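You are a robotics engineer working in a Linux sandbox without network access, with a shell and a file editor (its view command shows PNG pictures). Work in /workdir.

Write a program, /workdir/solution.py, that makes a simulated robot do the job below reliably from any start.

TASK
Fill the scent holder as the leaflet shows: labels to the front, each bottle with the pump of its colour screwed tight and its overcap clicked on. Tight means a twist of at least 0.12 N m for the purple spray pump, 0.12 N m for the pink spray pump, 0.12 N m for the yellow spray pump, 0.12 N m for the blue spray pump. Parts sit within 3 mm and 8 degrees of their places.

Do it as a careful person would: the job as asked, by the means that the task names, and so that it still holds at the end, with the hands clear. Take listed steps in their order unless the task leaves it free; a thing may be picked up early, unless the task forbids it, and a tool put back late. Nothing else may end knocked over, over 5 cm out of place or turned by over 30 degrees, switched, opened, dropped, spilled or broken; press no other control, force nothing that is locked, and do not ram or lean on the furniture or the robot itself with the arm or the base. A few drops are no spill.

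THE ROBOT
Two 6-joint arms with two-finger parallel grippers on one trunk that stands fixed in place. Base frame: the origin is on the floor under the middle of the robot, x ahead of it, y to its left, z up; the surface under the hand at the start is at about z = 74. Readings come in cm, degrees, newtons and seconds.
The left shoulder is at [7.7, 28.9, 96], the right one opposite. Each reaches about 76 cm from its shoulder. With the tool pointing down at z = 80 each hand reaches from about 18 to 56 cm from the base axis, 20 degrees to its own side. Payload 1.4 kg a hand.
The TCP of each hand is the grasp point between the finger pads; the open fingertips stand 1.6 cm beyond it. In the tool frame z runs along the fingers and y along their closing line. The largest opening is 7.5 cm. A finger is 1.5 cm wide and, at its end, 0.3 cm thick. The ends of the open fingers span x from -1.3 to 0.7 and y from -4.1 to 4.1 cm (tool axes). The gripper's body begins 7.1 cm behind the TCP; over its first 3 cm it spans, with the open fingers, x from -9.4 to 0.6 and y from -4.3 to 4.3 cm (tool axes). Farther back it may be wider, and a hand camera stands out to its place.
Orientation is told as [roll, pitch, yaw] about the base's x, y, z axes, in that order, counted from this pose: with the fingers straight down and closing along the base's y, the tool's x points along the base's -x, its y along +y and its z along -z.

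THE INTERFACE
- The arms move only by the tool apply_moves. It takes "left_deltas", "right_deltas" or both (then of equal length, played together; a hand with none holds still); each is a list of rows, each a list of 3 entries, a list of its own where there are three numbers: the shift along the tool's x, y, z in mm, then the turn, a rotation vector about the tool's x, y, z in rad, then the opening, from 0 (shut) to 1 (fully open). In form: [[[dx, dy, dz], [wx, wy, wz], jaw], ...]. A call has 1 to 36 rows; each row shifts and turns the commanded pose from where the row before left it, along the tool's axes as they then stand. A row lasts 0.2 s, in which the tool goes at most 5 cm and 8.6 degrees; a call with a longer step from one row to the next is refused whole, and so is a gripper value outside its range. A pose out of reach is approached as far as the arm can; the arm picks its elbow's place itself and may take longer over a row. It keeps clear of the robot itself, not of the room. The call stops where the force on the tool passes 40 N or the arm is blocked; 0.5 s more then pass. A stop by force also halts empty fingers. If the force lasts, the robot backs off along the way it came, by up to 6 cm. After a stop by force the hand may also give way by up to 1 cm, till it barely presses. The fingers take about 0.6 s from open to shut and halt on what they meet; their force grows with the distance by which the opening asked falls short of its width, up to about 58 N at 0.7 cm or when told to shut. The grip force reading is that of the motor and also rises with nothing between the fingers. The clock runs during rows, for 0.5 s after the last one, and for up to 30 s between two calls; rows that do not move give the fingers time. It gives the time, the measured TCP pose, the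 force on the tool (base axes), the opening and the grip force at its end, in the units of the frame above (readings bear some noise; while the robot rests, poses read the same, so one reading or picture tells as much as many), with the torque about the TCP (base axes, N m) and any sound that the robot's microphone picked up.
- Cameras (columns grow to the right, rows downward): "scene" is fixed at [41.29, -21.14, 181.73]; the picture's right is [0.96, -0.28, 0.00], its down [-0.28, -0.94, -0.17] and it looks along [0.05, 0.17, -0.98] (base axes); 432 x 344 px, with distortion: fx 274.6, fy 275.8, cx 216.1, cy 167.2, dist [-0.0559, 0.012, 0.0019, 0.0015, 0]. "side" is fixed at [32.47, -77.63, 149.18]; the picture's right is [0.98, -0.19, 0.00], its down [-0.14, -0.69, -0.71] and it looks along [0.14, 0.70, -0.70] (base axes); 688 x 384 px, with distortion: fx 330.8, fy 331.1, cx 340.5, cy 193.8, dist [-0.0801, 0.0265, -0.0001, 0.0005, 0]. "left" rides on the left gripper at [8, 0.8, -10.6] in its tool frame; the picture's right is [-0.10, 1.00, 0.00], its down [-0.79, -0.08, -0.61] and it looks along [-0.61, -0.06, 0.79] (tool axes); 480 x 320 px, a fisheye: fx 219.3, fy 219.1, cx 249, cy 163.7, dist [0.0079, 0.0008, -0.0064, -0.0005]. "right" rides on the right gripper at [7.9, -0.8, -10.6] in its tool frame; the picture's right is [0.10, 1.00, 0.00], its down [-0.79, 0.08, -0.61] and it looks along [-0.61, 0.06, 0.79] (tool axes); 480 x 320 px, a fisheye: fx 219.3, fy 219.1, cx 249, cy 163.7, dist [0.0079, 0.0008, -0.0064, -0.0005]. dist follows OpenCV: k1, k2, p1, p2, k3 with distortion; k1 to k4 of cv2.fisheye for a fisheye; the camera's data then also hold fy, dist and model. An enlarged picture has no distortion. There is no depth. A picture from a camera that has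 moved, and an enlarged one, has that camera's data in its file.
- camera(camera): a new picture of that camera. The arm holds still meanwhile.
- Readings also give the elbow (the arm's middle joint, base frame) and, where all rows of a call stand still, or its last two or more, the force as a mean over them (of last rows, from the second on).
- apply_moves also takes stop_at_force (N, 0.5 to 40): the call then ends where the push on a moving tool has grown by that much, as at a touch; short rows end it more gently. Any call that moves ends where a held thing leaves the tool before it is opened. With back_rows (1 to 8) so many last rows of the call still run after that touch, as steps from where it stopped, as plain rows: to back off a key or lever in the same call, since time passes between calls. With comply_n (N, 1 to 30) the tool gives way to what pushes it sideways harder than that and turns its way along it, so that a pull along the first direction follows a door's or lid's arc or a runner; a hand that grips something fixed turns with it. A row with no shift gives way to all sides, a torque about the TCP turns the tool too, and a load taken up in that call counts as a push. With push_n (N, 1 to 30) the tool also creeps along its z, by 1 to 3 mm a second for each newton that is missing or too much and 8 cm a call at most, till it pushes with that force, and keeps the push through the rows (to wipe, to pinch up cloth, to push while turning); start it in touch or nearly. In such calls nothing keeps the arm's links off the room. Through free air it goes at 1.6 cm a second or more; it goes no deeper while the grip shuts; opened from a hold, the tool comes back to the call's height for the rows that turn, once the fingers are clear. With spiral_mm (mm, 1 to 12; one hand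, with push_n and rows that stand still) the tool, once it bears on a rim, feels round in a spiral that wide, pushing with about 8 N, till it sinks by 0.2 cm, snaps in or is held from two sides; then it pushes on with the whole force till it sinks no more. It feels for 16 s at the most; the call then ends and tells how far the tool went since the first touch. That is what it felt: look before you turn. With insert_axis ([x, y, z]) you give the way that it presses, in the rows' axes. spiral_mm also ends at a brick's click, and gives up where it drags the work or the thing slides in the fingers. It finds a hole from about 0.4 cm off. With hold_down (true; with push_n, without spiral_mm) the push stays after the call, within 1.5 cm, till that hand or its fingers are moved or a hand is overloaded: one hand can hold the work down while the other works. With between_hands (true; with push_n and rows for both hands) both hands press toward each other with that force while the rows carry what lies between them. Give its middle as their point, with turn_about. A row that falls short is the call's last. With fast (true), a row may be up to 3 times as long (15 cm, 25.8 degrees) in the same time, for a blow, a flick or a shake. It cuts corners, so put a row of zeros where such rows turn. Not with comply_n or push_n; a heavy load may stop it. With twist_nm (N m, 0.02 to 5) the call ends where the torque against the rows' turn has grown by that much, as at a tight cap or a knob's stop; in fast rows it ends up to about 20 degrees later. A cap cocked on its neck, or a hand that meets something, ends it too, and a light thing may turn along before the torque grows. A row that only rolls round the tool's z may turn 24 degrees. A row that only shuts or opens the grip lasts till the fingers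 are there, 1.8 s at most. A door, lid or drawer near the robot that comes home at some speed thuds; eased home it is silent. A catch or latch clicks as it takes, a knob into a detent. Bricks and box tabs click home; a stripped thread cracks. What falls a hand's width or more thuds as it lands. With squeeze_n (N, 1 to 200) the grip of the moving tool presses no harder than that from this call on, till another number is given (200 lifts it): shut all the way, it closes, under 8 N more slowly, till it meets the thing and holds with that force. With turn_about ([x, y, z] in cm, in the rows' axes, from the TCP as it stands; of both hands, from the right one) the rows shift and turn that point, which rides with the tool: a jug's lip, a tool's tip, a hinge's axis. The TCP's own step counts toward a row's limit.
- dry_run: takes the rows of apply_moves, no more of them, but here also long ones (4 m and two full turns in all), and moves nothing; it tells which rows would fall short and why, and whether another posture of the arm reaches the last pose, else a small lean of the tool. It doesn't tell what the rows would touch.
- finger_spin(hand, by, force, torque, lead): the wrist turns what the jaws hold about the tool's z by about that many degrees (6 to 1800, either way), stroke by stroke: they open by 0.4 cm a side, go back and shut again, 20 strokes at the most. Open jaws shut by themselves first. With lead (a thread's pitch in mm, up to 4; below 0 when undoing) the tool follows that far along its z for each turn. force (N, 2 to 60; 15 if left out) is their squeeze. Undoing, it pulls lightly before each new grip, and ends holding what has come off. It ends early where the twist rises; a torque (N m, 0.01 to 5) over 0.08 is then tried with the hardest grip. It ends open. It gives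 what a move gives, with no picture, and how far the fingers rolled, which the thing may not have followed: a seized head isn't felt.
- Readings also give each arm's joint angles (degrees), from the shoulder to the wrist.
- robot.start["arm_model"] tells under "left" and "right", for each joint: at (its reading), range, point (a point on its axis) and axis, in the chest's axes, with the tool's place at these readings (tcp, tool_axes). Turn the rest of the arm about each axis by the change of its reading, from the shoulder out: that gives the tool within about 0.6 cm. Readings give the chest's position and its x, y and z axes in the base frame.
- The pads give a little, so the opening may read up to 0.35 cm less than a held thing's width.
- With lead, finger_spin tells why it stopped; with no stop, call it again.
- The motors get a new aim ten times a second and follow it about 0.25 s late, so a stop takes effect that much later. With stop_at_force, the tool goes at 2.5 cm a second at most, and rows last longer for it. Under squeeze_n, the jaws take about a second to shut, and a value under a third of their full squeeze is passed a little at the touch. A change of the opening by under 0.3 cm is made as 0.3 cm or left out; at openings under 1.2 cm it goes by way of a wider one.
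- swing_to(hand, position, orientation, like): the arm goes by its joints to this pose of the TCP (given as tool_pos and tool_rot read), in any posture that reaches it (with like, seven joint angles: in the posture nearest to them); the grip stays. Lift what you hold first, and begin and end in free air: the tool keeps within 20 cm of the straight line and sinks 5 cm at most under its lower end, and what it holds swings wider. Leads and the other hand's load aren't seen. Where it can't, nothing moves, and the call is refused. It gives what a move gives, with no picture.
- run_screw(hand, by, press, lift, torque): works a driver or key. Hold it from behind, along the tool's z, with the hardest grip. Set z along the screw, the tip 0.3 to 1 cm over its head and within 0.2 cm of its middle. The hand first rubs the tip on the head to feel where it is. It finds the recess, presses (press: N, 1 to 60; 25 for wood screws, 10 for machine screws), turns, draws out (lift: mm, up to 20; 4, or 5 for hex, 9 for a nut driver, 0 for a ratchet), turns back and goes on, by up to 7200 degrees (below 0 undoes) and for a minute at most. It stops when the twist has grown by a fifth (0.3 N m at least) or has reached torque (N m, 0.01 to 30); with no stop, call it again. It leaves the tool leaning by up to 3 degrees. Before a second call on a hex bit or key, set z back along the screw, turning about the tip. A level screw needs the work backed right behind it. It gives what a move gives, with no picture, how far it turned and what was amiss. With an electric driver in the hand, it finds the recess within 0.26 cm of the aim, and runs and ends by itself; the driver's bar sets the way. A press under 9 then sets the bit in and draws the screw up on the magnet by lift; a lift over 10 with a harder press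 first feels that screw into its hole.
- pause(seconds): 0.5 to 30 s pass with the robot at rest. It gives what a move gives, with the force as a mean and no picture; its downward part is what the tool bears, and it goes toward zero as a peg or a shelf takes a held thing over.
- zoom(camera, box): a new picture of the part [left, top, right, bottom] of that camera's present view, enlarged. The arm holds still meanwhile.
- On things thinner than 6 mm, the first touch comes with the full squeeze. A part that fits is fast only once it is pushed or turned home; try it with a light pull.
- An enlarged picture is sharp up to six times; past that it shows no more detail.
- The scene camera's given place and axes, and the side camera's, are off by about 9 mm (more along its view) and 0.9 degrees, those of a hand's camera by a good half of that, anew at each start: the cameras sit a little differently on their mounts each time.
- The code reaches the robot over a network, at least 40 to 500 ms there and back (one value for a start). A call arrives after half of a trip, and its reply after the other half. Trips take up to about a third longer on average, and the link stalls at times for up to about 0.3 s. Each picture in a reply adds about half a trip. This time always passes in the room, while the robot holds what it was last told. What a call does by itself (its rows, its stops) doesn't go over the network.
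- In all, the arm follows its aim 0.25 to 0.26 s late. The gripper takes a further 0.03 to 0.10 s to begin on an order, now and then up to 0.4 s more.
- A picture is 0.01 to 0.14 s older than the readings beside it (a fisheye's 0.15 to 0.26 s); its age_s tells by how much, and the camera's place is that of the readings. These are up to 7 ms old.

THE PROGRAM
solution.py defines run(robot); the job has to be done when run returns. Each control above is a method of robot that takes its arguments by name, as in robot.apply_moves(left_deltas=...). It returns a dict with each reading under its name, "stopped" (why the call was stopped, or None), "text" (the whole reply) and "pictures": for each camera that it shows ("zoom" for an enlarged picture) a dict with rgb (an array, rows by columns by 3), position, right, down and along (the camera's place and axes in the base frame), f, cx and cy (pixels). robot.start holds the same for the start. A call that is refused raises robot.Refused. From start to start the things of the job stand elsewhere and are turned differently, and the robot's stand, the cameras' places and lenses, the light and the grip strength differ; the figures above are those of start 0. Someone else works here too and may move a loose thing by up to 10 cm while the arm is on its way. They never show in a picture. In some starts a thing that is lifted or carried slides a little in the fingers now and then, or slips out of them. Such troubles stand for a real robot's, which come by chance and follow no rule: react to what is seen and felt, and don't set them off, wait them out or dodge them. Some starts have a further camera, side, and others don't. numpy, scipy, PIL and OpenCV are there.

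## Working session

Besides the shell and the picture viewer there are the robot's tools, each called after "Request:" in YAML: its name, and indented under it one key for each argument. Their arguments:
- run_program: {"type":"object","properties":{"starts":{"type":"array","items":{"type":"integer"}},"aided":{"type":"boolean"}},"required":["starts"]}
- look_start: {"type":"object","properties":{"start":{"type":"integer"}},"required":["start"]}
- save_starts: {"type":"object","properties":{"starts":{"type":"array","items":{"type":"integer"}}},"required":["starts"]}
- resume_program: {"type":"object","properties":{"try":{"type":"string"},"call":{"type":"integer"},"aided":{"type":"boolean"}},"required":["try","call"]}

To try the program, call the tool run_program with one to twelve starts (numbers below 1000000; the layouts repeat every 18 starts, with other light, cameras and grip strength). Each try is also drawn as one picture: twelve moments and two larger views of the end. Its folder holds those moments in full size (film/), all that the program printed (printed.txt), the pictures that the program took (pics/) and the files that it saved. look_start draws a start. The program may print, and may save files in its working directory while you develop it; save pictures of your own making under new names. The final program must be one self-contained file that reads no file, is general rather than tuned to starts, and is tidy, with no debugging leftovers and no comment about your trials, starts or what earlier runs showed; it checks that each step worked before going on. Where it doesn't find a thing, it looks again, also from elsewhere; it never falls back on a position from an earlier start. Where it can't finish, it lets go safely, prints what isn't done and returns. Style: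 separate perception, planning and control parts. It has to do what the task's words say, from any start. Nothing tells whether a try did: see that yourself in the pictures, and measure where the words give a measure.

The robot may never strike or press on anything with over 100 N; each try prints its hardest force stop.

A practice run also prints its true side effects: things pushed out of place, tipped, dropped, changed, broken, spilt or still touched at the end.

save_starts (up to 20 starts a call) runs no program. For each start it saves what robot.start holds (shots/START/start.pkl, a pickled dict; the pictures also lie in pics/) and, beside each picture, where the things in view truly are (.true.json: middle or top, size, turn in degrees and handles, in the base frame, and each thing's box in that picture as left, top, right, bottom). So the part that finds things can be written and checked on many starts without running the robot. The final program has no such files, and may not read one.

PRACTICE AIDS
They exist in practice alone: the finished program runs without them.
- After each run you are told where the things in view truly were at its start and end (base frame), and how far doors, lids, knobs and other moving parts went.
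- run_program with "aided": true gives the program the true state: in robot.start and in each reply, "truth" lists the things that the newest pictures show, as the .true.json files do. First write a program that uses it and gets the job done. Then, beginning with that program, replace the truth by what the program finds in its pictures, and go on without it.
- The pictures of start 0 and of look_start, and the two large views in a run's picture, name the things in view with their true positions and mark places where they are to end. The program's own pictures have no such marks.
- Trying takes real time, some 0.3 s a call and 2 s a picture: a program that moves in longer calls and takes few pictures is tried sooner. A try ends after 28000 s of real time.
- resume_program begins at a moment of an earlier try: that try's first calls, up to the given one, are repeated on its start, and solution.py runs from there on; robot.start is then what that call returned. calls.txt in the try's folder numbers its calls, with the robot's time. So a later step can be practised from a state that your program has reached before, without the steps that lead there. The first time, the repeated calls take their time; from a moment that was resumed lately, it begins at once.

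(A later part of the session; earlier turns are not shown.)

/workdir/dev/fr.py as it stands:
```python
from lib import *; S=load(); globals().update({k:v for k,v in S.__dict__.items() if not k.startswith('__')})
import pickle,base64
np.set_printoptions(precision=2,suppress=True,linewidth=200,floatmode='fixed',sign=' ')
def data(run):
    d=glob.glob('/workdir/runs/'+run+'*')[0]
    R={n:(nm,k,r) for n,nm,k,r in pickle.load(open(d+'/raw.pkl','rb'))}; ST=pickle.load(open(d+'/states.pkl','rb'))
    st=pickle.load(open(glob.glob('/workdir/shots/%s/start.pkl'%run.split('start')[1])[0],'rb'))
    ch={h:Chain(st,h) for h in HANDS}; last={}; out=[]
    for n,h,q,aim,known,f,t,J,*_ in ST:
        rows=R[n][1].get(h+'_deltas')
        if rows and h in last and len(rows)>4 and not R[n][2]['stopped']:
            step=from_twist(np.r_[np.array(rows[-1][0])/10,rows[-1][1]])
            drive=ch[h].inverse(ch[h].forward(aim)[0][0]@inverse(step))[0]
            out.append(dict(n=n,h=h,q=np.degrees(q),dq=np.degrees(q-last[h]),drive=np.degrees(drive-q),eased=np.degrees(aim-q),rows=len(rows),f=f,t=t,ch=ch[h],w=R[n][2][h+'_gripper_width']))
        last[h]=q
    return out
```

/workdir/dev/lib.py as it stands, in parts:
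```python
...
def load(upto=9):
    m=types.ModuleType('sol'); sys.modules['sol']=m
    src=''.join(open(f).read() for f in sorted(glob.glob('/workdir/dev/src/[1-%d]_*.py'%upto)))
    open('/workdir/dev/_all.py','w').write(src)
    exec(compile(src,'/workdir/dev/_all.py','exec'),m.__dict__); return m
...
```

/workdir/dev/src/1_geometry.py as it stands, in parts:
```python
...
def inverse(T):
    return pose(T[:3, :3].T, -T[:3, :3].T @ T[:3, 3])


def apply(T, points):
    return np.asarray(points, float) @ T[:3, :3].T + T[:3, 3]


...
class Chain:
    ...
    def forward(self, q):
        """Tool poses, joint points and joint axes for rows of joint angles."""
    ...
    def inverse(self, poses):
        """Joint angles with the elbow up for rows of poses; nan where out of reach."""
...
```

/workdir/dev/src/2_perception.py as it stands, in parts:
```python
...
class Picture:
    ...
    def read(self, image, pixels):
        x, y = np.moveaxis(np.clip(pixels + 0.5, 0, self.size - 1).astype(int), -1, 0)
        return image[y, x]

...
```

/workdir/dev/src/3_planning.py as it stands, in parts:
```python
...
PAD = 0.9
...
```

Request:
run_program:
  starts: [0,1,2,3,4,5]

```text
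start 0: the program ran to its end; ended at 421 s after 192 calls; force stops 0; side effects: scent pink is still touched; picture: runs/036_start0/film.png
truly, at the start (base frame, cm): purple scent bottle middle [50.6, 32.9, 78.9], turned -104.0 degrees; pink scent bottle middle [60.2, 10.0, 78.9], turned 167.0 degrees; yellow scent bottle middle [38.8, 13.2, 78.9], turned 13.0 degrees; blue scent bottle middle [51.0, 22.4, 78.9], turned -112.0 degrees; purple spray pump middle [54.6, -47.0, 80.0], turned -98.0 degrees; purple overcap middle [53.9, -28.9, 75.5], turned -115.0 degrees; pink spray pump middle [56.2, -35.9, 80.0], turned -98.0 degrees; pink overcap middle [40.7, -48.0, 75.5], turned 159.0 degrees; yellow spray pump middle [53.8, -52.5, 80.0], turned -98.0 degrees; yellow overcap middle [58.9, -21.9, 75.5], turned 32.0 degrees; blue spray pump middle [55.4, -41.4, 80.0], turned -98.0 degrees; blue overcap middle [35.3, -35.9, 75.5], turned -120.0 degrees; pump stand middle [55.0, -44.2, 77.7], turned -98.0 degrees
truly, at the end (base frame, cm): purple scent bottle middle [48.1, 4.8, 79.7], turned -90.0 degrees; pink scent bottle middle [48.4, -2.4, 81.8], turned -90.0 degrees; yellow scent bottle middle [38.8, 13.2, 78.9], turned 13.0 degrees; blue scent bottle middle [51.0, 22.4, 78.9], turned -112.0 degrees; purple spray pump middle [54.6, -47.0, 80.0], turned -98.0 degrees; purple overcap middle [53.9, -28.9, 75.5], turned -115.0 degrees; pink spray pump middle [56.2, -35.9, 80.0], turned -98.0 degrees; pink overcap middle [40.7, -48.0, 75.5], turned 159.0 degrees; yellow spray pump middle [53.8, -52.5, 80.0], turned -98.0 degrees; yellow overcap middle [58.9, -21.9, 75.5], turned 32.0 degrees; blue spray pump middle [55.4, -41.4, 80.0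], turned -98.0 degrees; blue overcap middle [35.3, -35.9, 75.5], turned -120.0 degrees; leaflet middle [79.1, 6.1, 87.3], turned -79.0 degrees; pump stand middle [55.0, -44.2, 77.7], turned -98.0 degrees
lse getattr(x,'hand',x) for x in a if not isinstance(x,(list,Picture))]); return f(self,*a,**k)
                                                                                                                                                   ~^^^^^^^^^^^^^
  File "solution.py", line 1728, in seat
    raise Setback(f"the {bottle} does not go in")
<run_path>.Setback: the pink bottle does not go in

start 1: the program ran to its end; ended at 494 s after 220 calls; force stops 0; side effects: none; picture: runs/036_start1/film.png
truly, at the start (base frame, cm): purple scent bottle middle [66.8, 29.3, 78.9], turned -93.0 degrees; pink scent bottle middle [40.2, 13.3, 78.9], turned -84.0 degrees; yellow scent bottle middle [40.2, 26.4, 78.9], turned -107.0 degrees; blue scent bottle middle [47.2, 16.7, 78.9], turned -72.0 degrees; purple spray pump middle [57.4, -42.5, 80.0], turned -71.0 degrees; purple overcap middle [39.3, -38.2, 75.5], turned -68.0 degrees; pink spray pump middle [53.8, -31.9, 80.0], turned -71.0 degrees; pink overcap middle [34.2, -41.7, 75.5], turned -66.0 degrees; yellow spray pump middle [59.2, -47.8, 80.0], turned -71.0 degrees; yellow overcap middle [43.5, -31.0, 75.5], turned 150.0 degrees; blue spray pump middle [55.6, -37.2, 80.0], turned -71.0 degrees; blue overcap middle [41.7, -44.2, 75.5], turned -90.0 degrees; pump stand middle [56.5, -39.8, 77.7], turned -71.0 degrees
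truly, at the end (base frame, cm): purple scent bottle middle [47.9, 4.8, 79.7], turned -90.0 degrees; pink scent bottle middle [48.1, -2.4, 79.7], turned -91.0 degrees; yellow scent bottle middle [48.0, -9.5, 79.7], turned -90.0 degrees; blue scent bottle middle [31.6, -6.2, 78.9], turned -76.0 degrees; purple spray pump middle [57.4, -42.5, 80.0], turned -71.0 degrees; purple overcap middle [39.3, -38.2, 75.5], turned -68.0 degrees; pink spray pump middle [53.8, -31.9, 80.0], turned -71.0 degrees; pink overcap middle [34.2, -41.7, 75.5], turned -66.0 degrees; yellow spray pump middle [59.2, -47.8, 80.0], turned -71.0 degrees; yellow overcap middle [43.5, -31.0, 75.5], turned 150.0 degrees; blue spray pump middle [55.6, -37.2, 80.0], turned -71.0 degrees; blue overcap middle [41.7, -44.2, 75.5], turned -90.0 degrees; pump stand middle [56.5, -39.8, 77.7], turned -71.0 degrees
                                                                                                                                    ~^^^^^^^^^^^^^
  File "solution.py", line 1612, in inspect
    self.locate(arm, thing)
    ~~~~~~~~~~~^^^^^^^^^^^^
  File "solution.py", line 1591, in locate
    raise Setback(f"the {thing} is not where it was")
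<run_path>.Setback: the blue bottle is not where it was

start 2: the program ran to its end; ended at 779 s after 342 calls; force stops 0; side effects: scent blue is still touched; picture: runs/036_start2/film.png
truly, at the start (base frame, cm): purple scent bottle middle [60.9, 31.0, 78.9], turned -6.0 degrees; pink scent bottle middle [35.0, 25.5, 78.9], turned 174.0 degrees; yellow scent bottle middle [52.6, 33.4, 78.9], turned -40.0 degrees; blue scent bottle middle [45.7, 22.7, 78.9], turned -97.0 degrees; purple spray pump middle [58.2, -31.1, 80.0], turned -88.0 degrees; purple overcap middle [40.6, -26.6, 75.5], turned -113.0 degrees; pink spray pump middle [57.7, -19.9, 80.0], turned -88.0 degrees; pink overcap middle [34.6, -35.1, 75.5], turned -59.0 degrees; yellow spray pump middle [58.4, -36.7, 80.0], turned -88.0 degrees; yellow overcap middle [37.5, -15.2, 75.5], turned -104.0 degrees; blue spray pump middle [58.0, -25.5, 80.0], turned -88.0 degrees; blue overcap middle [36.1, -26.7, 75.5], turned -83.0 degrees; pump stand middle [58.1, -28.3, 77.7], turned -88.0 degrees
truly, at the end (base frame, cm): purple scent bottle middle [48.1, 9.7, 79.7], turned -90.0 degrees; pink scent bottle middle [48.1, 2.6, 79.7], turned -90.0 degrees; yellow scent bottle middle [48.1, -4.7, 79.7], turned -90.0 degrees; blue scent bottle middle [47.9, -12.0, 81.5], turned -90.0 degrees; purple spray pump middle [58.2, -31.1, 80.0], turned -88.0 degrees; purple overcap middle [40.6, -26.6, 75.5], turned -113.0 degrees; pink spray pump middle [57.7, -19.9, 80.0], turned -88.0 degrees; pink overcap middle [34.6, -35.1, 75.5], turned -59.0 degrees; yellow spray pump middle [58.4, -36.7, 80.0], turned -88.0 degrees; yellow overcap middle [37.5, -15.2, 75.5], turned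 -104.0 degrees; blue spray pump middle [58.0, -25.5, 80.0], turned -88.0 degrees; blue overcap middle [36.1, -26.7, 75.5], turned -83.0 degrees; pump stand middle [58.1, -28.3, 77.7], turned -88.0 degrees; leaflet middle [80.1, 2.6, 87.3], turned -78.0 degrees
lse getattr(x,'hand',x) for x in a if not isinstance(x,(list,Picture))]); return f(self,*a,**k)
                                                                                                                                                   ~^^^^^^^^^^^^^
  File "solution.py", line 1728, in seat
    raise Setback(f"the {bottle} does not go in")
<run_path>.Setback: the blue bottle does not go in

start 3: the program ran to its end; ended at 654 s after 342 calls; force stops 0; side effects: none; picture: runs/036_start3/film.png
truly, at the start (base frame, cm): purple scent bottle middle [57.9, 32.4, 78.9], turned -32.0 degrees; pink scent bottle middle [44.6, 19.3, 78.9], turned -133.0 degrees; yellow scent bottle middle [35.3, 15.0, 78.9], turned -148.0 degrees; blue scent bottle middle [60.6, 21.0, 78.9], turned -12.0 degrees; purple spray pump middle [56.5, -42.1, 80.0], turned -85.0 degrees; purple overcap middle [38.5, -36.3, 75.5], turned -83.0 degrees; pink spray pump middle [55.6, -30.9, 80.0], turned -85.0 degrees; pink overcap middle [37.6, -42.7, 75.5], turned -94.0 degrees; yellow spray pump middle [57.0, -47.6, 80.0], turned -85.0 degrees; yellow overcap middle [38.4, -16.0, 75.5], turned 101.0 degrees; blue spray pump middle [56.1, -36.5, 80.0], turned -85.0 degrees; blue overcap middle [42.9, -34.5, 75.5], turned -8.0 degrees; pump stand middle [56.3, -39.3, 77.7], turned -85.0 degrees
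truly, at the end (base frame, cm): purple scent bottle middle [47.9, 4.7, 79.7], turned -90.0 degrees; pink scent bottle middle [48.1, -2.4, 79.7], turned -90.0 degrees; yellow scent bottle middle [48.1, -9.5, 79.7], turned -90.0 degrees; blue scent bottle middle [48.1, -16.9, 79.7], turned -90.0 degrees; purple spray pump middle [47.9, 4.7, 82.5], turned -1.0 degrees; purple overcap middle [38.5, -36.3, 75.5], turned -83.0 degrees; pink spray pump middle [55.6, -30.9, 80.0], turned -85.0 degrees; pink overcap middle [37.6, -42.7, 75.5], turned -94.0 degrees; yellow spray pump middle [57.0, -47.6, 80.0], turned -85.0 degrees; yellow overcap middle [35.4, -21.2, 75.5], turned 102.0 degrees; blue spray pump middle [56.1, -36.5, 80.0], turned -85.0 degrees; blue overcap middle [42.9, -34.5, 75.5], turned -8.0 degrees; leaflet middle [79.9, -12.5, 87.3], turned -70.0 degrees; pump stand middle [56.3, -39.3, 77.7], turned -85.0 degrees
File "solution.py", line 1955, in <lambda>
    Job.sight_collar=lambda self,arm,p:(lambda r:(say('  collar',float(r)),r)[1])(_sc(self,arm,p))
                                                                                  ~~~^^^^^^^^^^^^
  File "solution.py", line 1772, in sight_collar
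    raise Setback(f"the {pump} is not on its bottle")
<run_path>.Setback: the purple pump is not on its bottle

start 4: the program ran to its end; ended at 1643 s after 873 calls; force stops 0; side effects: scent blue pump is still touched; picture: runs/036_start4/film.png
truly, at the start (base frame, cm): purple scent bottle middle [61.7, 31.0, 78.9], turned -95.0 degrees; pink scent bottle middle [38.5, 21.3, 78.9], turned -119.0 degrees; yellow scent bottle middle [43.0, 29.0, 78.9], turned -120.0 degrees; blue scent bottle middle [49.6, 20.9, 78.9], turned -133.0 degrees; purple spray pump middle [55.6, -37.8, 80.0], turned -78.0 degrees; purple overcap middle [38.8, -33.7, 75.5], turned -99.0 degrees; pink spray pump middle [53.3, -26.8, 80.0], turned -78.0 degrees; pink overcap middle [32.9, -44.6, 75.5], turned -79.0 degrees; yellow spray pump middle [56.7, -43.3, 80.0], turned -78.0 degrees; yellow overcap middle [37.9, -26.7, 75.5], turned -127.0 degrees; blue spray pump middle [54.4, -32.3, 80.0], turned -78.0 degrees; blue overcap middle [32.8, -32.9, 75.5], turned 121.0 degrees; pump stand middle [55.0, -35.1, 77.7], turned -78.0 degrees
truly, at the end (base frame, cm): purple scent bottle middle [48.0, 9.8, 79.7], turned -93.0 degrees; pink scent bottle middle [48.0, 2.6, 79.7], turned -93.0 degrees; yellow scent bottle middle [48.0, -4.6, 79.7], turned -93.0 degrees; blue scent bottle middle [48.4, -11.8, 79.9], turned -90.0 degrees; purple spray pump middle [48.0, 9.8, 81.9], turned -30.0 degrees; purple overcap middle [38.8, -33.7, 75.5], turned -99.0 degrees; pink spray pump middle [48.0, 2.6, 81.9], turned 2.0 degrees; pink overcap middle [32.9, -44.6, 75.5], turned -79.0 degrees; yellow spray pump middle [48.0, -4.6, 81.9], turned -14.0 degrees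; yellow overcap middle [37.9, -26.7, 75.5], turned -127.0 degrees; blue spray pump middle [48.7, -11.8, 82.1], turned -5.0 degrees; blue overcap middle [32.8, -32.9, 75.5], turned 121.0 degrees; pump stand middle [55.0, -35.1, 77.7], turned -79.0 degrees; leaflet middle [81.5, 1.1, 87.3], turned -74.0 degrees
e,np.array(self.reading[self.hand+'_ft_torque']),self.chain.jacobian(self.q,self.chain.forward(self.q)[0][0,:3,3]))); return r
  File "solution.py", line 1308, in send
    raise Setback(f"the {self.hand} arm was stopped: {self.reading['stopped']}")
<run_path>.Setback: the right arm was stopped: stopped in row 6 (right hand): the held thing left the tool; the commanded pose is now the measured one

start 5: the program ran to its end; ended at 589 s after 327 calls; force stops 0; side effects: scent purple pump is still touched; picture: runs/036_start5/film.png
truly, at the start (base frame, cm): purple scent bottle middle [58.0, 30.3, 78.9], turned -61.0 degrees; pink scent bottle middle [39.7, 20.8, 78.9], turned -90.0 degrees; yellow scent bottle middle [37.3, 36.1, 78.9], turned -55.0 degrees; blue scent bottle middle [48.0, 25.0, 78.9], turned -151.0 degrees; purple spray pump middle [58.5, -39.2, 80.0], turned -63.0 degrees; purple overcap middle [37.8, -20.1, 75.5], turned -83.0 degrees; pink spray pump middle [53.5, -29.2, 80.0], turned -63.0 degrees; pink overcap middle [34.7, -38.2, 75.5], turned -119.0 degrees; yellow spray pump middle [61.0, -44.2, 80.0], turned -63.0 degrees; yellow overcap middle [51.5, -19.6, 75.5], turned -51.0 degrees; blue spray pump middle [56.0, -34.2, 80.0], turned -63.0 degrees; blue overcap middle [35.7, -29.0, 75.5], turned -109.0 degrees; pump stand middle [57.3, -36.7, 77.7], turned -63.0 degrees
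truly, at the end (base frame, cm): purple scent bottle middle [48.1, 10.0, 81.5], turned -92.0 degrees; pink scent bottle middle [47.9, 2.5, 79.7], turned -90.0 degrees; yellow scent bottle middle [48.1, -4.7, 79.7], turned -90.0 degrees; blue scent bottle middle [47.9, -11.9, 79.7], turned -90.0 degrees; purple spray pump middle [48.2, 10.3, 84.3], turned -44.0 degrees; purple overcap middle [37.8, -20.1, 75.5], turned -83.0 degrees; pink spray pump middle [53.5, -29.2, 80.0], turned -63.0 degrees; pink overcap middle [34.7, -38.2, 75.5], turned -119.0 degrees; yellow spray pump middle [61.0, -44.2, 80.0], turned -63.0 degrees; yellow overcap middle [51.5, -19.6, 75.5], turned -51.0 degrees; blue spray pump middle [56.0, -34.2, 80.0], turned -63.0 degrees; blue overcap middle [35.7, -29.0, 75.5], turned -109.0 degrees; leaflet middle [80.2, 7.6, 87.3], turned -73.0 degrees
757, in sight
    return self.sight_neck(arm, bottle, BOTTLE_HEIGHT) @ yaw
           ~~~~~~~~~~~~~~~^^^^^^^^^^^^^^^^^^^^^^^^^^^^
  File "solution.py", line 1746, in sight_neck
    self.locate(arm, bottle, 0.6)
    ~~~~~~~~~~~^^^^^^^^^^^^^^^^^^
  File "solution.py", line 1591, in locate
    raise Setback(f"the {thing} is not where it was")
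<run_path>.Setback: the purple bottle is not where it was
```

```bash
cd /workdir/dev; python3 - <<'EOF'
s=open('dbg.py').read(); print('def bottle' in s, s[-300:])
EOF
cat > lg.sh <<'EOF'
#!/bin/bash
# lg.sh run from to : log lines between call numbers (v as 4th argument: with fits)
cd /workdir/runs/$1*; awk -v a=$2 -v b=$3 '/^\[/{n=substr($1,2)+0} n>=a&&n<=b' log.txt | if [ "$4" = v ]; then cat; else grep -v " fit \| search "; fi | sed 's/\[ */[/g; s/  */ /g' | cut -c1-150
EOF
chmod +x lg.sh; ./lg.sh 036_start0 125 200; echo; ./lg.sh 036_start2 290 345 | head -30
```

```text
False y(robot))
        except Exception: say(traceback.format_exc()); print(traceback.format_exc()[-400:])
        say('END real %.0f s'%(time.time()-T0)); pickle.dump(RAW,open('raw.pkl','wb')); pickle.dump(STATES,open('states.pkl','wb')); pickle.dump((NZ[0],CASES),open('cases.pkl','wb'))
    return run

[126 266s] sink 1.37 [-0.17 0.35 -1.37] [0.4 -0.5 0.1] in 3
[126 266s] release left
[129 272s] inspect pink bottle
[129 272s] go left xyz [19. 50. 97.] head 58 lean 0
[131 284s] go right xyz [27. -15.5 90.7] head 34 lean 20
[133 291s] pick right pink bottle xyz [0.2 -0. 6.5] head 180 lean 15
[133 291s] go right xyz [32. -12. 87.8] head -46 lean 15
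[137 300s] settle [0.08 -0. 0.04] -> [0.08 -0. 0.04] 0.08 in 0
[142 311s] settle [-0. 0.05 -0.47] -> [0.02 0.03 0.04] 0.05 in 4
[144 314s] settle [0.03 0.13 0.08] -> [0.02 0.11 0.01] 0.11 in 1
[151 327s] seat right pink bottle
[151 327s] go right xyz [45.7 -3.4 87. ] head 90 lean 26
[158 344s] settle [0.53 0.09 -0.68] -> [0.11 0.11 0.06] 0.17 in 3
[163 357s] sink 1.82 [-0.17 -0.09 -1.82] [-2. -1.3 -0.1] in 2
[168 366s] settle [-0.11 -0.07 -0.67] -> [-0.11 -0.06 -0.09] 0.16 in 2
[173 379s] sink 1.65 [-0.07 -0.09 -1.65] [-6. -3.7 0.2] in 2
[178 388s] settle [-0.16 -0.02 -0.72] -> [-0.05 -0. 0.01] 0.05 in 2
[182 399s] sink 2.04 [-0.36 -0.19 -2.04] [-8.3 -5.1 -1.8] in 1
[188 410s] settle [-0.04 -0.26 -1.11] -> [0.06 0.02 0.08] 0.10 in 3
[192 421s] sink 2.07 [-0.36 -0.29 -2.07] [-3. -2.1 -0.9] in 1
[192 421s] Traceback (most recent call last):
 File "solution.py", line 1997, in run
 try: main(Spy(robot))
 ~~~~^^^^^^^^^^^^
 File "solution.py", line 2012, in run
 for c in sc.order: job.install(group[c]); say('DONE',group[c]); checkpoint(job,c+group[c].kind)
 ~~~~~~~~~~~^^^^^^^^^^
 File "solution.py", line 1884, in install
 arm = self.bring(thing)
 File "solution.py", line 1876, in bring
 {"bottle": self.seat, "pump": self.insert, "cap": self.cover}[thing.kind](arm, thing)
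 ~~~~~~~~~~~~~~~~~~~~~~~~~~~~~~~~~~~~~~~~~~~~~~~~~~~~~~~~~~~~~~~~~~~~~~~~~^^^^^^^^^^^^
 File "solution.py", line 1971, in g
 say(n,*[tz(x) if isinstance(x,np.ndarray) and x.shape==(4,4) else getattr(x,'hand',x) for x in a if not isinstance(x,(list,Picture))]); return f(self
 ~^^^^^^^^^^^^^
 File "solution.py", line 1728, in seat
 raise Setback(f"the {bottle} does not go in")
<run_path>.Setback: the pink bottle does not go in

[192 421s] END real 489 s

[294 669s] settle [-0.04 0.32 -0.93] -> [-0.07 -0. 0.1 ] 0.12 in 5
[299 682s] sink 2.00 [-0.62 0.7 -2. ] [1.5 -2.9 0.1] in 2
[308 701s] settle [-0.05 0.18 -1.12] -> [0.02 -0.02 0.32] 0.32 in 6
[314 716s] sink 1.73 [-0.23 0.1 -1.73] [-3.9 6.6 -0.3] in 3
[323 734s] settle [-0.09 0.26 -1.44] -> [-0.02 -0.01 -0.11] 0.12 in 6
[328 747s] sink 1.98 [-0.11 0.75 -1.98] [-1.4 2. -0.1] in 2
[337 766s] settle [-0.1 0.19 -1.42] -> [-0.11 0.13 -0.05] 0.18 in 6
[342 779s] sink 1.63 [-0.23 0.03 -1.63] [1.8 -4.2 0.6] in 2
[342 779s] Traceback (most recent call last):
 File "solution.py", line 1997, in run
 try: main(Spy(robot))
 ~~~~^^^^^^^^^^^^
 File "solution.py", line 2012, in run
 for c in sc.order: job.install(group[c]); say('DONE',group[c]); checkpoint(job,c+group[c].kind)
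 ~~~~~~~~~~~^^^^^^^^^^
 File "solution.py", line 1884, in install
 arm = self.bring(thing)
 File "solution.py", line 1876, in bring
 {"bottle": self.seat, "pump": self.insert, "cap": self.cover}[thing.kind](arm, thing)
 ~~~~~~~~~~~~~~~~~~~~~~~~~~~~~~~~~~~~~~~~~~~~~~~~~~~~~~~~~~~~~~~~~~~~~~~~~^^^^^^^^^^^^
 File "solution.py", line 1971, in g
 say(n,*[tz(x) if isinstance(x,np.ndarray) and x.shape==(4,4) else getattr(x,'hand',x) for x in a if not isinstance(x,(list,Picture))]); return f(self
 ~^^^^^^^^^^^^^
 File "solution.py", line 1728, in seat
 raise Setback(f"the {bottle} does not go in")
<run_path>.Setback: the blue bottle does not go in

[342 779s] END real 864 s
```

```bash
cd /workdir/dev; cat > tr.py <<'EOF'
import sys
from fr import *
run,a,b=sys.argv[1],int(sys.argv[2]),int(sys.argv[3]); z=float(sys.argv[4]) if len(sys.argv)>4 else 2.5
d0=glob.glob('/workdir/runs/'+run+'*')[0]; ST=pickle.load(open(d0+'/states.pkl','rb')); D={d['n']:d for d in data(run)}
ch={d['h']:d['ch'] for d in D.values()}; last={}; pt=None
f=lambda v,p=1:'['+' '.join('%.*f'%(p,x) for x in v)+']'
for n,h,q,aim,known,F,t,J,*_ in ST:
    T=ch[h].forward(q)[0][0]
    if a<=n<=b:
        if pt is None: pt=apply(inverse(T),apply(T,(0,0,PAD))-[0,0,z]); print('q',f(np.degrees(q),0))
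        print(n,h[0],'p',f(apply(T,pt),2),'dq',f(np.degrees(q-last.get(h,q))),'drive',f(D[n]['drive']) if n in D else '','F',f(F,0))
    last[h]=q
EOF
python3 tr.py 036_start0 158 173 5.2; ./lg.sh 036_start0 153 154 v;  ./lg.sh 036_start0 165 166 v; echo; ./lg.sh 036_start2 280 289 v; python3 tr.py 036_start2 294 299 5.2;  python3 tr.py 036_start2 308 314 5.2
```

```text
q [33 37 88 31 76 -55]
158 r p [47.06 -2.01 78.83] dq [-0.0 -0.1 0.0 -0.0 0.0 -0.0] drive [-0.1 -0.8 -0.2 -0.2 -0.2 -0.2] F [1 0 -2]
159 r p [47.35 -1.79 78.34] dq [0.0 0.6 0.4 -1.5 -0.0 -0.0] drive [-0.1 0.8 1.1 -1.7 -1.1 -0.2] F [0 0 -0]
160 r p [46.82 -2.32 78.33] dq [-0.3 -2.3 4.1 -2.7 -0.4 -0.3] drive [-0.5 -2.4 1.0 -0.7 -0.8 -0.9] F [2 3 -2]
161 r p [46.87 -2.08 77.61] dq [1.2 14.5 -26.6 24.2 2.3 0.8] drive [0.4 2.1 -0.6 0.3 1.3 0.5] F [-2 -1 1]
162 r p [47.06 -2.11 77.74] dq [0.1 0.7 -1.6 1.2 0.5 -0.0] drive [0.5 1.7 -1.7 1.0 0.8 0.1] F [-6 -5 -1]
163 r p [47.06 -2.03 77.60] dq [0.1 0.7 -1.1 0.7 0.1 0.1] drive [0.4 1.5 -0.8 0.2 0.8 -0.0] F [-2 -1 -0]
164 r p [47.34 -1.82 79.74] dq [-1.1 -14.7 23.4 -20.5 -2.6 -0.6] drive [-0.5 -2.7 0.8 -1.3 -1.0 -0.8] F [6 4 -2]
167 r p [47.16 -2.03 79.17] dq [-0.2 0.3 0.7 -0.5 -0.2 -0.0] drive [0.1 -1.3 -0.9 0.3 -0.0 -0.2] F [0 -0 -2]
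168 r p [47.35 -1.82 79.16] dq [0.1 0.1 -0.0 -0.6 0.1 0.0] drive [-0.2 -0.9 -0.2 0.0 -0.3 -0.2] F [1 1 -2]
169 r p [47.21 -1.86 78.12] dq [0.0 0.9 0.9 -1.5 -0.1 0.0] drive [-0.1 0.8 1.3 -1.8 -0.2 0.6] F [1 -1 0]
170 r p [46.85 -2.29 78.15] dq [-0.2 -2.3 4.4 -3.3 -0.1 -0.4] drive [-0.6 -2.6 1.0 -0.2 -0.1 -0.7] F [2 2 -2]
171 r p [46.84 -2.08 77.57] dq [1.2 14.6 -27.2 24.9 2.3 0.9] drive [0.4 2.0 -0.5 0.0 1.2 0.5] F [-6 -3 1]
172 r p [47.00 -2.05 77.60] dq [0.0 0.9 -1.8 1.2 0.2 0.0] drive [0.5 1.6 -1.3 0.5 1.0 0.1] F [-6 -5 -2]
173 r p [47.03 -2.02 77.58] dq [0.0 0.6 -1.1 0.8 0.1 0.1] drive [0.4 1.8 -0.7 -1.0 0.9 -0.0] F [-6 -4 0]
[154 337s] fit pink 0.87 xyz [46.25 -2.37 78.5 ] yaw -89.2 lean 12.2
[165 360s] fit pink 0.88 xyz [46.95 -2.15 78.62] yaw -89.0 lean 12.6
[166 360s] fit wood 0.86 xyz [46.55 -6.16 74.17] yaw 0.2 lean 0.2

[280 634s] fit blue 0.98 xyz [47.02 21.97 73.78] yaw -97.4 lean 0.2
[285 645s] fit blue 0.94 xyz [46.95 21.98 80.71] yaw -97.4 lean 0.2
[285 645s] seat left blue bottle
[285 645s] go left xyz [47.5 -13.3 86.7] head 0 lean 55
[288 656s] fit blue 0.97 xyz [48.82 -12.39 78.5 ] yaw -90.0 lean 12.5
[289 656s] fit wood 0.99 xyz [48.64 -1.72 74.03] yaw -0.6 lean 0.5
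q [56 65 47 38 139 36]
294 l p [48.24 -11.63 78.20] dq [-0.1 0.3 0.0 -0.0 -0.0 0.0] drive [-0.0 -0.9 0.3 -1.5 0.6 -0.1] F [1 -2 -2]
295 l p [48.25 -11.94 77.62] dq [0.2 0.5 0.5 -1.4 0.1 0.1] drive [0.3 0.2 2.0 -2.4 1.7 0.6] F [-2 4 -0]
296 l p [47.62 -12.43 77.91] dq [0.8 0.5 -1.8 2.2 0.5 1.4] drive [0.7 1.1 -0.5 -0.5 1.9 0.7] F [-5 12 -1]
297 l p [48.32 -12.86 77.37] dq [-4.3 -3.0 3.8 -2.3 -11.6 3.4] drive [-0.7 -1.2 2.1 -1.3 -1.4 0.7] F [4 -8 2]
298 l p [48.51 -12.53 77.36] dq [-0.6 -0.3 0.3 0.0 -1.0 -0.4] drive [-0.6 -2.2 1.7 1.1 -0.6 -0.8] F [3 -5 -1]
299 l p [48.49 -12.51 77.34] dq [-0.0 -0.0 0.1 -0.0 -0.1 -0.0] drive [-0.6 -1.5 2.1 0.4 -0.6 -0.4] F [2 -3 0]
q [56 65 47 38 139 36]
308 l p [48.13 -11.55 77.97] dq [0.1 0.6 0.1 -0.0 -0.1 0.1] drive [0.0 -1.6 0.5 -1.3 1.1 -0.0] F [1 -3 -2]
309 l p [48.02 -11.42 77.36] dq [0.3 0.1 1.6 -1.6 0.9 0.1] drive [0.3 0.2 1.4 -2.2 1.3 0.6] F [-2 5 -0]
310 l p [47.24 -12.55 77.99] dq [1.2 0.9 -3.3 3.1 0.1 1.5] drive [0.4 0.7 -0.4 -0.7 -0.3 0.6] F [-2 5 -1]
311 l p [48.10 -12.71 77.35] dq [-4.8 -3.3 4.3 -2.5 -12.3 3.4] drive [-0.5 -1.9 2.6 -1.8 -1.2 0.6] F [1 -3 1]
312 l p [47.86 -11.45 77.09] dq [-0.8 -0.8 1.3 1.2 -0.9 -0.6] drive [-0.3 -2.3 1.2 -0.1 -0.5 -0.7] F [2 -2 -2]
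313 l p [48.18 -11.88 77.19] dq [-0.0 0.1 -0.1 -1.1 -0.1 0.0] drive [-0.0 0.8 -0.8 -1.7 -0.5 -0.3] F [-3 4 -1]
314 l p [48.06 -11.84 77.05] dq [0.1 0.0 0.2 -0.0 -0.0 0.0] drive [-0.1 1.1 -0.3 -1.1 -0.5 -0.2] F [-4 7 -0]
```

```bash
cd /workdir/dev; for s in 1 3 4 5; do echo == $s; grep -h "seat \| sink\|DONE" ../runs/036_start$s/log.txt | sed 's/\[ */[/g; s/  */ /g' | cut -c1-100 | head -22; done
```

```text
== 1
[81 160s] seat left purple bottle
[92 185s] sink 0.08 [0.04 0.07 -0.08] [1.5 -1.6 -1.5] in 1
[96 191s] DONE purple bottle
[121 252s] seat right pink bottle
[134 280s] sink 0.01 [-0.32 -0.09 -0.01] [1.3 0.9 1.1] in 5
[138 286s] DONE pink bottle
[162 354s] seat right yellow bottle
[174 383s] sink 0.15 [-0.18 -0.17 -0.15] [-0.7 -1.5 0.7] in 4
[178 389s] DONE yellow bottle
[212 468s] sink 1.25 [-0.18 0.29 -1.25] [-0.4 1.2 2.3] in 4
 for c in sc.order: job.install(group[c]); say('DONE',group[c]); checkpoint(job,c+group[c].kind)
== 3
[82 149s] seat left purple bottle
[93 174s] sink 0.04 [-0.02 0.14 -0.04] [-3.2 1. 1. ] in 3
[97 179s] DONE purple bottle
[117 214s] seat left pink bottle
[126 236s] sink 0.06 [-0.27 -0.12 -0.06] [-5.1 4.8 -0.7] in 1
[130 242s] DONE pink bottle
[153 294s] seat right yellow bottle
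[164 319s] sink 0.45 [0.05 0.08 -0.45] [-4.7 -2.3 2. ] in 3
[168 326s] DONE yellow bottle
[203 403s] sink 1.26 [-0.02 0.19 -1.26] [1.3 -0.9 5.4] in 3
[229 460s] seat right blue bottle
[242 486s] sink 0.08 [-0.06 -0.13 -0.08] [-2.2 -0.3 3.5] in 4
[246 493s] DONE blue bottle
 for c in sc.order: job.install(group[c]); say('DONE',group[c]); checkpoint(job,c+group[c].kind)
== 4
[78 135s] seat left purple bottle
[87 155s] sink 0.06 [0.07 -0.14 -0.06] [3.4 -2.5 -3.1] in 1
[91 160s] DONE purple bottle
[108 187s] seat left pink bottle
[122 217s] sink -0.05 [-0.19 -0.09 0.05] [-2.9 1.6 1.8] in 3
[126 223s] DONE pink bottle
[145 255s] seat left yellow bottle
[159 285s] sink -0.05 [-0.26 0.03 0.05] [1.8 -2.9 2.1] in 4
[163 290s] DONE yellow bottle
[188 335s] seat left blue bottle
[200 363s] sink 0.05 [-0.06 0.19 -0.05] [1.2 -1.9 -2.7] in 0
[204 369s] DONE blue bottle
[343 649s] DONE purple pump
[518 988s] DONE pink pump
[694 1312s] DONE yellow pump
 for c in sc.order: job.install(group[c]); say('DONE',group[c]); checkpoint(job,c+group[c].kind)
== 5
[76 138s] seat left purple bottle
[87 161s] sink 0.03 [-0.04 0. -0.03] [1.2 -0.9 2.4] in 3
[91 166s] DONE purple bottle
[111 201s] seat left pink bottle
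[125 233s] sink 0.03 [0.16 -0.09 -0.03] [-4. 2.1 1.7] in 2
[129 239s] DONE pink bottle
[147 274s] seat left yellow bottle
[162 309s] sink -0.04 [-0.09 -0.08 0.04] [2.3 -3. 0.7] in 1
[166 315s] DONE yellow bottle
[194 367s] seat left blue bottle
[209 402s] sink 0.01 [-0.15 0.03 -0.01] [3.5 -5.8 0.1] in 3
[213 408s] DONE blue bottle
 for c in sc.order: job.install(group[c]); say('DONE',group[c]); checkpoint(job,c+group[c].kind)
```

```bash
cd /workdir/dev; ./lg.sh 036_start4 228 343 | cut -c1-110
```

```text
[233 428s] settle [-0.1 -0.02 -1.38] -> [-0.01 -0.09 -0.11] 0.13 in 3
[236 430s] line_up [0.05 -0.06 -0.49] -> [-0.06 -0.04 -0.43] 0.02 in 1
[240 435s] plunge -0.05 [0.22 0.25 0.05] [-5.2 -5.1 -1.7] in 4
[249 446s] settle [-0.07 -0.08 -1.38] -> [0.01 0.03 -0.12] 0.10 in 2
[258 458s] line_up [0.13 0.05 -0.5 ] -> [-0.11 -0.12 -0.77] 0.01 in 7
[263 465s] plunge 0.16 [0.03 0.03 -0.16] [-4.6 -4.3 3.9] in 5
[263 465s] release right
[266 470s] screw purple pump
[266 470s] Stroke(hand='left', lean=15, first=np.int64(80), last=np.int64(-135))
[266 470s] go right xyz [19. -50. 97.] head -58 lean 0
[268 482s] go left xyz [48.1 10.2 90.7] head 80 lean 15
[271 489s] collar 0.56
[273 494s] settle [0.25 -0.16 0.77] -> [-0.11 0.15 -0.4 ] 0.22 in 1
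[275 497s] twist 0.043 head 72 [2.2 -1.7 -1.5]
[277 497s] collar 0.59
[280 504s] settle [0.13 0.13 -0.05] -> [-0.06 -0.07 -0.04] 0.10 in 3
[282 509s] twist 0.063 head 49 [0.6 -0.6 0.1]
[283 511s] twist 0.049 head 26 [2.7 -0.9 -0.8]
[284 514s] twist 0.047 head 3 [0.7 -0.8 -0.7]
[285 516s] twist 0.074 head -20 [6.2 -3.9 0.7]
[286 519s] twist 0.074 head -43 [-2.1 1.4 -0.8]
[287 521s] twist 0.090 head -66 [-5.9 2.1 0. ]
[288 524s] twist 0.012 head -89 [-4.6 2.2 -0.2]
[289 526s] twist 0.096 head -112 [-1. -1.1 -0.2]
[290 529s] twist 0.029 head -135 [-2.5 0.3 0.5]
[293 530s] collar 0.44
[300 551s] settle [0.04 -0.3 -0.03] -> [0.05 -0.05 0.04] 0.08 in 6
[302 556s] twist 0.076 head 49 [-0.1 0.4 -0.1]
[303 558s] twist 0.049 head 27 [5.5 -3.2 1.4]
[304 561s] twist 0.017 head 3 [3. -1.9 -0.5]
[305 563s] twist 0.058 head -19 [3.8 -2.4 0.2]
[306 566s] twist 0.042 head -43 [-0.9 0. -0.4]
[307 568s] twist 0.023 head -65 [0. 0.2 0.5]
[308 571s] twist 0.046 head -88 [0. 0. 0.5]
[309 574s] twist 0.047 head -112 [-3.7 1.2 0.5]
[310 576s] twist 0.083 head -135 [0.1 0.9 0. ]
[313 578s] collar 0.24
[317 592s] settle [0.07 -0.23 0.16] -> [0. -0.02 0. ] 0.02 in 3
[319 596s] twist 0.087 head 49 [3.7 -2.2 -0.1]
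[320 599s] twist 0.061 head 26 [1.2 -1.4 -0.7]
[321 601s] twist 0.023 head 3 [0.3 -0.6 -1.3]
[322 604s] twist 0.065 head -20 [0.2 -1.4 -0.1]
[323 606s] twist 0.040 head -42 [-5.3 1.2 0.5]
[324 609s] twist 0.040 head -66 [-4.9 2.4 0.1]
[325 612s] twist 0.085 head -89 [4.2 -1. 1.1]
[326 614s] twist 0.043 head -112 [-3.5 1.3 -0.4]
[327 617s] twist 0.067 head -135 [1.9 -1. 2.1]
[330 618s] collar 0.06
[332 628s] settle [-0. -0.27 -0.02] -> [-0.07 0.06 0.1 ] 0.14 in 1
[334 633s] twist 0.076 head 50 [3.6 -2.1 0.5]
[335 636s] twist 0.032 head 26 [1.2 -0.9 1.1]
[336 638s] twist 0.034 head 4 [5.4 -1.8 0.3]
[337 641s] twist 0.236 head -19 [6.4 -3.4 -0.3]
[338 643s] twist 0.267 head -41 [-5.4 1.3 0. ]
[341 644s] collar -0.07
[343 649s] DONE purple pump
[343 649s] CHECKPOINT purplepump
[343 649s] inspect pink pump
[343 649s] go left xyz [19. 50. 97.] head 58 lean 0
```

```bash
cd /workdir/dev; for s in 3 4 5; do echo == $s; grep -h "line_up\|plunge\|Stroke\|STOP\|TEXT" ../runs/036_start$s/log.txt | sed 's/\[ */[/g; s/  */ /g; s/np.int64//g' | cut -c1-100 | tail -n +$([ $s = 4 ] && echo 6 || echo 1); done
```

```text
== 3
[285 564s] line_up [-0.01 -0.13 -0.28] -> [-0.14 -0.02 -0.31] 0.09 in 7
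[287 567s] plunge 0.01 [0.09 0.18 -0.01] [-4.4 -3.8 -1. ] in 2
[299 580s] line_up [-0.03 -0. -0.36] -> [-0.08 -0.07 -0.39] 0.03 in 1
[304 587s] plunge 0.75 [-0.12 -0.11 -0.75] [-4.9 -4.7 3.5] in 5
[316 604s] line_up [-0.12 -0.15 -0.71] -> [-0.11 -0.11 -0.76] 0.01 in 6
[320 610s] plunge 0.79 [-0.1 -0.18 -0.79] [-4.7 -4. 3.6] in 4
[326 618s] line_up [0.03 0.04 -0.51] -> [-0.1 -0.07 -0.57] 0.01 in 1
[333 628s] plunge 0.02 [-0.09 -0.15 -0.02] [-6.3 -6. 2.6] in 7
[336 634s] Stroke(hand='left', lean=10, first=(65), last=(-125))
== 4
[378 715s] line_up [-0.02 0.07 -0.4 ] -> [-0.06 -0.11 0.03] 0.14 in 7
[380 717s] plunge -0.01 [0.16 0.08 0.01] [-2.6 -1.5 1.4] in 2
[396 736s] line_up [-0.06 -0.06 -0.66] -> [-0.13 -0.12 -0.73] 0.03 in 6
[401 743s] plunge 0.87 [-0.04 -0.01 -0.87] [-3.3 -2.3 5.1] in 5
[412 758s] line_up [0.02 0.11 -0.48] -> [-0.15 -0.07 -0.54] 0.06 in 7
[418 766s] plunge 0.10 [-0.02 -0.01 -0.1 ] [-0.9 -1.1 5.3] in 6
[421 772s] Stroke(hand='left', lean=25, first=(50), last=(-115))
[549 1046s] line_up [0.1 0.02 -0.44] -> [-0.09 -0.04 -0.49] 0.02 in 3
[552 1050s] plunge -0.20 [0.28 0.12 0.2 ] [-2.6 -1.7 0.9] in 3
[567 1068s] line_up [-0.03 0.11 -0.29] -> [-0.06 -0.02 -0.33] 0.02 in 2
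[571 1074s] plunge 0.75 [-0.05 0.09 -0.75] [-5.4 -2.9 4. ] in 4
[578 1082s] line_up [-0.1 0.08 -0.61] -> [-0.13 -0.09 -0.68] 0.01 in 3
[583 1089s] plunge 0.77 [0.01 -0.01 -0.77] [-7.8 -4.4 1.8] in 5
[588 1095s] line_up [0.11 0.05 -0.36] -> [-0.1 -0.06 -0.4 ] 0.02 in 1
[594 1103s] plunge 0.09 [0.01 -0.03 -0.09] [-1.5 0.3 3.5] in 6
[597 1108s] Stroke(hand='right', lean=25, first=(110), last=(-45))
[735 1382s] line_up [0.13 -0.08 -0.18] -> [0.01 -0.02 -0.23] 0.06 in 7
[739 1387s] plunge -0.25 [0.32 0.11 0.25] [-2.4 -0.4 0.5] in 4
[753 1402s] line_up [-0.01 0.04 -0.57] -> [-0.14 -0.07 -0.58] 0.01 in 4
[758 1409s] plunge 0.77 [0.08 -0.03 -0.77] [-6. -2.5 4.9] in 5
[767 1423s] line_up [-0.01 0.06 -0.44] -> [-0.07 -0.06 -0.45] 0.04 in 5
[771 1428s] plunge 0.77 [0.08 -0.03 -0.77] [-5.9 -1.8 5.2] in 4
[780 1441s] line_up [0.06 0.05 -0.56] -> [-0.11 -0.05 -0.58] 0.02 in 5
[787 1450s] plunge 0.04 [-0.05 -0.12 -0.04] [-5.8 -1.8 4.7] in 7
[790 1455s] Stroke(hand='right', lean=15, first=(125), last=(-75))
[873 1644s] STOP stopped in row 6 (right hand): the held thing left the tool; the commanded pose is 
[873 1644s] TEXT stopped in row 6 (right hand): the held thing left the tool; the commanded pose is 
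== 5
[248 478s] line_up [0.03 0.15 0.05] -> [-0.02 0.02 -0.04] 0.02 in 5
[251 482s] plunge -0.26 [0.14 0.14 0.26] [-8. -7.4 -2.9] in 3
[265 500s] line_up [-0.09 -0.05 -0.69] -> [-0.09 -0.06 -0.71] 0.03 in 1
[270 507s] plunge 0.75 [0. -0.02 -0.75] [-5.6 -6. 1.2] in 5
[276 514s] line_up [0.03 -0. -0.39] -> [-0.05 -0.03 -0.43] 0.03 in 2
[281 522s] plunge 0.77 [-0.03 -0.03 -0.77] [-7.8 -6.8 1.7] in 5
[288 533s] line_up [0.1 0.15 -0.25] -> [-0.06 -0.06 -0.35] 0.01 in 1
[292 539s] plunge 0.81 [-0.09 -0.07 -0.81] [-1.1 -0.5 1.8] in 4
[300 550s] line_up [-0.17 -0.24 -0.56] -> [-0.07 -0.04 -0.48] 0.02 in 2
[305 557s] plunge 0.75 [0.04 0. -0.75] [-4. -4.8 2.8] in 5
[318 577s] line_up [0.29 0.77 -0.03] -> [-0.19 0.02 -0.44] 0.15 in 7
[321 582s] plunge 1.22 [-0.1 -0.06 -1.22] [-2.1 -2.4 0.4] in 3
```

```bash
cd /workdir/dev; cat lib.py | head -60; ./lg.sh 036_start1 205 220 v | head -20; ./lg.sh 036_start3 336 342 v | head -9; ./lg.sh 036_start5 300 327 v | head -24; ./lg.sh 036_start4 850 873 | cut -c1-90 | head -18
```

```text
import glob,sys,types
def load(upto=9):
    m=types.ModuleType('sol'); sys.modules['sol']=m
    src=''.join(open(f).read() for f in sorted(glob.glob('/workdir/dev/src/[1-%d]_*.py'%upto)))
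    open('/workdir/dev/_all.py','w').write(src)
    exec(compile(src,'/workdir/dev/_all.py','exec'),m.__dict__); return m
def overlay(S,pic,bodies,others=(),flip=False,scale=1):
    import cv2,numpy as np
    im=np.clip(pic.rgb[...,::-1]*255,0,255).astype(np.uint8).copy()
    for b in bodies:
        for e in S.visible_edges(pic,b,[o for o in others if o is not b]):
            off,q=S.find_edge(pic,e,3)
            for x,f,s in zip(e.pixels,off,q):
                ok=s>.3 and abs(f)<1.8
                cv2.circle(im,tuple(int(round(v)) for v in x),0 if ok else 1,(0,255,0) if ok else (0,0,255),-1)
    return im[::-1,::-1] if flip else im

def unpickle(S,data):
    import pickle,io,zlib
    class U(pickle.Unpickler):
        def persistent_load(s,p): return None if p=='robot' else getattr(S,p)
    return U(io.BytesIO(zlib.decompress(data))).load()
def cases(S,run):
    import pickle,cv2
    d=glob.glob('/workdir/runs/'+run+'*')[0]; nz,C=pickle.load(open(d+'/cases.pkl','rb'))
    Z=sorted(glob.glob(d+'/pics/*_zoom.png'),key=lambda f:int(f.split('/')[-1].split('_')[0]))[-nz:]
    for c in C:
        c=unpickle(S,c); c['pic']=lambda c=c:S.Picture(cv2.imread(Z[c['src'][0]])[...,::-1]*c['src'][2],c['focal'],c['centre'],c['camera'],c['joints'])
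        c['shape']=c['a'][0].shape if c['name']=='fit' else c['a'][0]; yield c
def job_of(S,run,tag):
    import base64
    return unpickle(S,base64.b64decode(open(sorted(glob.glob('/workdir/runs/%s*/ck_*%s*.b64'%(run,tag)))[0]).read()))
def picture_of(S,job,f,hand='right'):
    import json,cv2
    d=json.load(open(f[:-3]+'json')); m=job.calibration.models[hand]
    q=m.chain.inverse(S.camera_pose(d)@S.inverse(m.given_mount))[0]
    return S.Picture(cv2.imread(f)[...,::-1]*job.cameras.gains[hand],d['f'],(d['cx'],d['cy']),job.calibration.camera(hand,q),q)
[206 456s] fit blue 0.83 xyz [31.83 -5.72 77.93] yaw -75.0 lean 0.5
[208 461s] settle [0.27 -0.21 -2.91] -> [-0.13 0.02 -0.19] 0.16 in 2
[212 468s] sink 1.25 [-0.18 0.29 -1.25] [-0.4 1.2 2.3] in 4
[212 468s] release left
[215 474s] inspect blue bottle
[215 474s] go left xyz [19. 50. 97.] head 58 lean 0
[217 485s] go right xyz [28.3 -8.9 90. ] head 42 lean 20
[220 494s] search blue 0.49 xyz [32.38 -5.73 74.03] yaw -75.2 lean 0.1
[220 494s] Traceback (most recent call last):
 File "solution.py", line 1997, in run
 try: main(Spy(robot))
 ~~~~^^^^^^^^^^^^
 File "solution.py", line 2012, in run
 for c in sc.order: job.install(group[c]); say('DONE',group[c]); checkpoint(job,c+group[c].kind)
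 ~~~~~~~~~~~^^^^^^^^^^
 File "solution.py", line 1884, in install
 arm = self.bring(thing)
 File "solution.py", line 1870, in bring
 self.inspect(thing)
 ~~~~~~~~~~~~^^^^^^^
[336 634s] screw purple pump
[336 634s] Stroke(hand='left', lean=10, first=np.int64(65), last=np.int64(-125))
[336 634s] go right xyz [19. -50. 97.] head -58 lean 0
[338 644s] go left xyz [47.9 4.9 90.7] head 65 lean 10
[341 654s] search purple 0.64 xyz [47.59 4.86 74.61] yaw -90.0 lean 0.2
[342 654s] fit purple 0.42 xyz [47.71 4.87 83.39] yaw -0.0 lean 0.0
[342 654s] Traceback (most recent call last):
 File "solution.py", line 1997, in run
 try: main(Spy(robot))
[300 550s] line_up [-0.17 -0.24 -0.56] -> [-0.07 -0.04 -0.48] 0.02 in 2
[305 557s] plunge 0.75 [0.04 0. -0.75] [-4. -4.8 2.8] in 5
[309 565s] settle [-0.03 0.07 0.6 ] -> [0.24 0.24 0.44] 0.49 in 4
[310 565s] fit purple 0.95 xyz [47.34 9.87 84.41] yaw 125.2 lean 3.3
[311 565s] search purple 0.53 xyz [47.77 10.49 74.6 ] yaw -88.1 lean 0.4
[318 577s] line_up [0.29 0.77 -0.03] -> [-0.19 0.02 -0.44] 0.15 in 7
[321 582s] plunge 1.22 [-0.1 -0.06 -1.22] [-2.1 -2.4 0.4] in 3
[325 588s] settle [-0.03 -0.13 0.13] -> [-0.38 -0.42 -0.57] 0.73 in 4
[326 588s] fit purple 0.72 xyz [48.14 10.86 85.42] yaw 125.0 lean 0.6
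[327 588s] search purple 0.40 xyz [48.36 11.43 74.47] yaw -90.5 lean 0.3
[327 588s] Traceback (most recent call last):
 File "solution.py", line 1997, in run
 try: main(Spy(robot))
 ~~~~^^^^^^^^^^^^
 File "solution.py", line 2012, in run
 for c in sc.order: job.install(group[c]); say('DONE',group[c]); checkpoint(job,c+group[c].kind)
 ~~~~~~~~~~~^^^^^^^^^^
 File "solution.py", line 1884, in install
 arm = self.bring(thing)
 File "solution.py", line 1876, in bring
 {"bottle": self.seat, "pump": self.insert, "cap": self.cover}[thing.kind](arm, thing)
 ~~~~~~~~~~~~~~~~~~~~~~~~~~~~~~~~~~~~~~~~~~~~~~~~~~~~~~~~~~~~~~~~~~~~~~~~~^^^^^^^^^^^^
 File "solution.py", line 1971, in g
 say(n,*[tz(x) if isinstance(x,np.ndarray) and x.shape==(4,4) else getattr(x,'hand',x) for x in a if not isinstance(x,(list,Picture))]); return f(self
[850 1589s] twist 0.029 head 75 [3.5 3. 0.8]
[851 1592s] twist 0.033 head 53 [4.3 1.6 0.4]
[852 1594s] twist 0.076 head 32 [5.8 2.1 0. ]
[853 1597s] twist 0.061 head 11 [7.5 2.9 0.1]
[854 1600s] twist 0.075 head -10 [-4.1 -1.4 -0.8]
[855 1602s] twist 0.222 head -30 [-6.1 -2.2 0.5]
[856 1605s] twist 0.225 head -52 [-7.4 -3.3 1. ]
[857 1607s] twist 0.228 head -73 [-6. -2. -0.7]
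[860 1608s] collar 0.29
[867 1629s] settle [-0.15 -0.21 -0.06] -> [0.01 0.01 0.13] 0.13 in 6
[869 1633s] twist 0.236 head 97 [3.1 0.2 0.1]
[870 1636s] twist 0.117 head 75 [7.6 2.1 1.3]
[871 1639s] twist 0.139 head 54 [5.8 1.8 0. ]
[872 1641s] twist 0.177 head 33 [2. 1.1 0.2]
[873 1644s] STOP stopped in row 6 (right hand): the held thing left the tool; the commande
[873 1644s] TEXT stopped in row 6 (right hand): the held thing left the tool; the commande
[873 1644s] Traceback (most recent call last):
 File "solution.py", line 1997, in run
```

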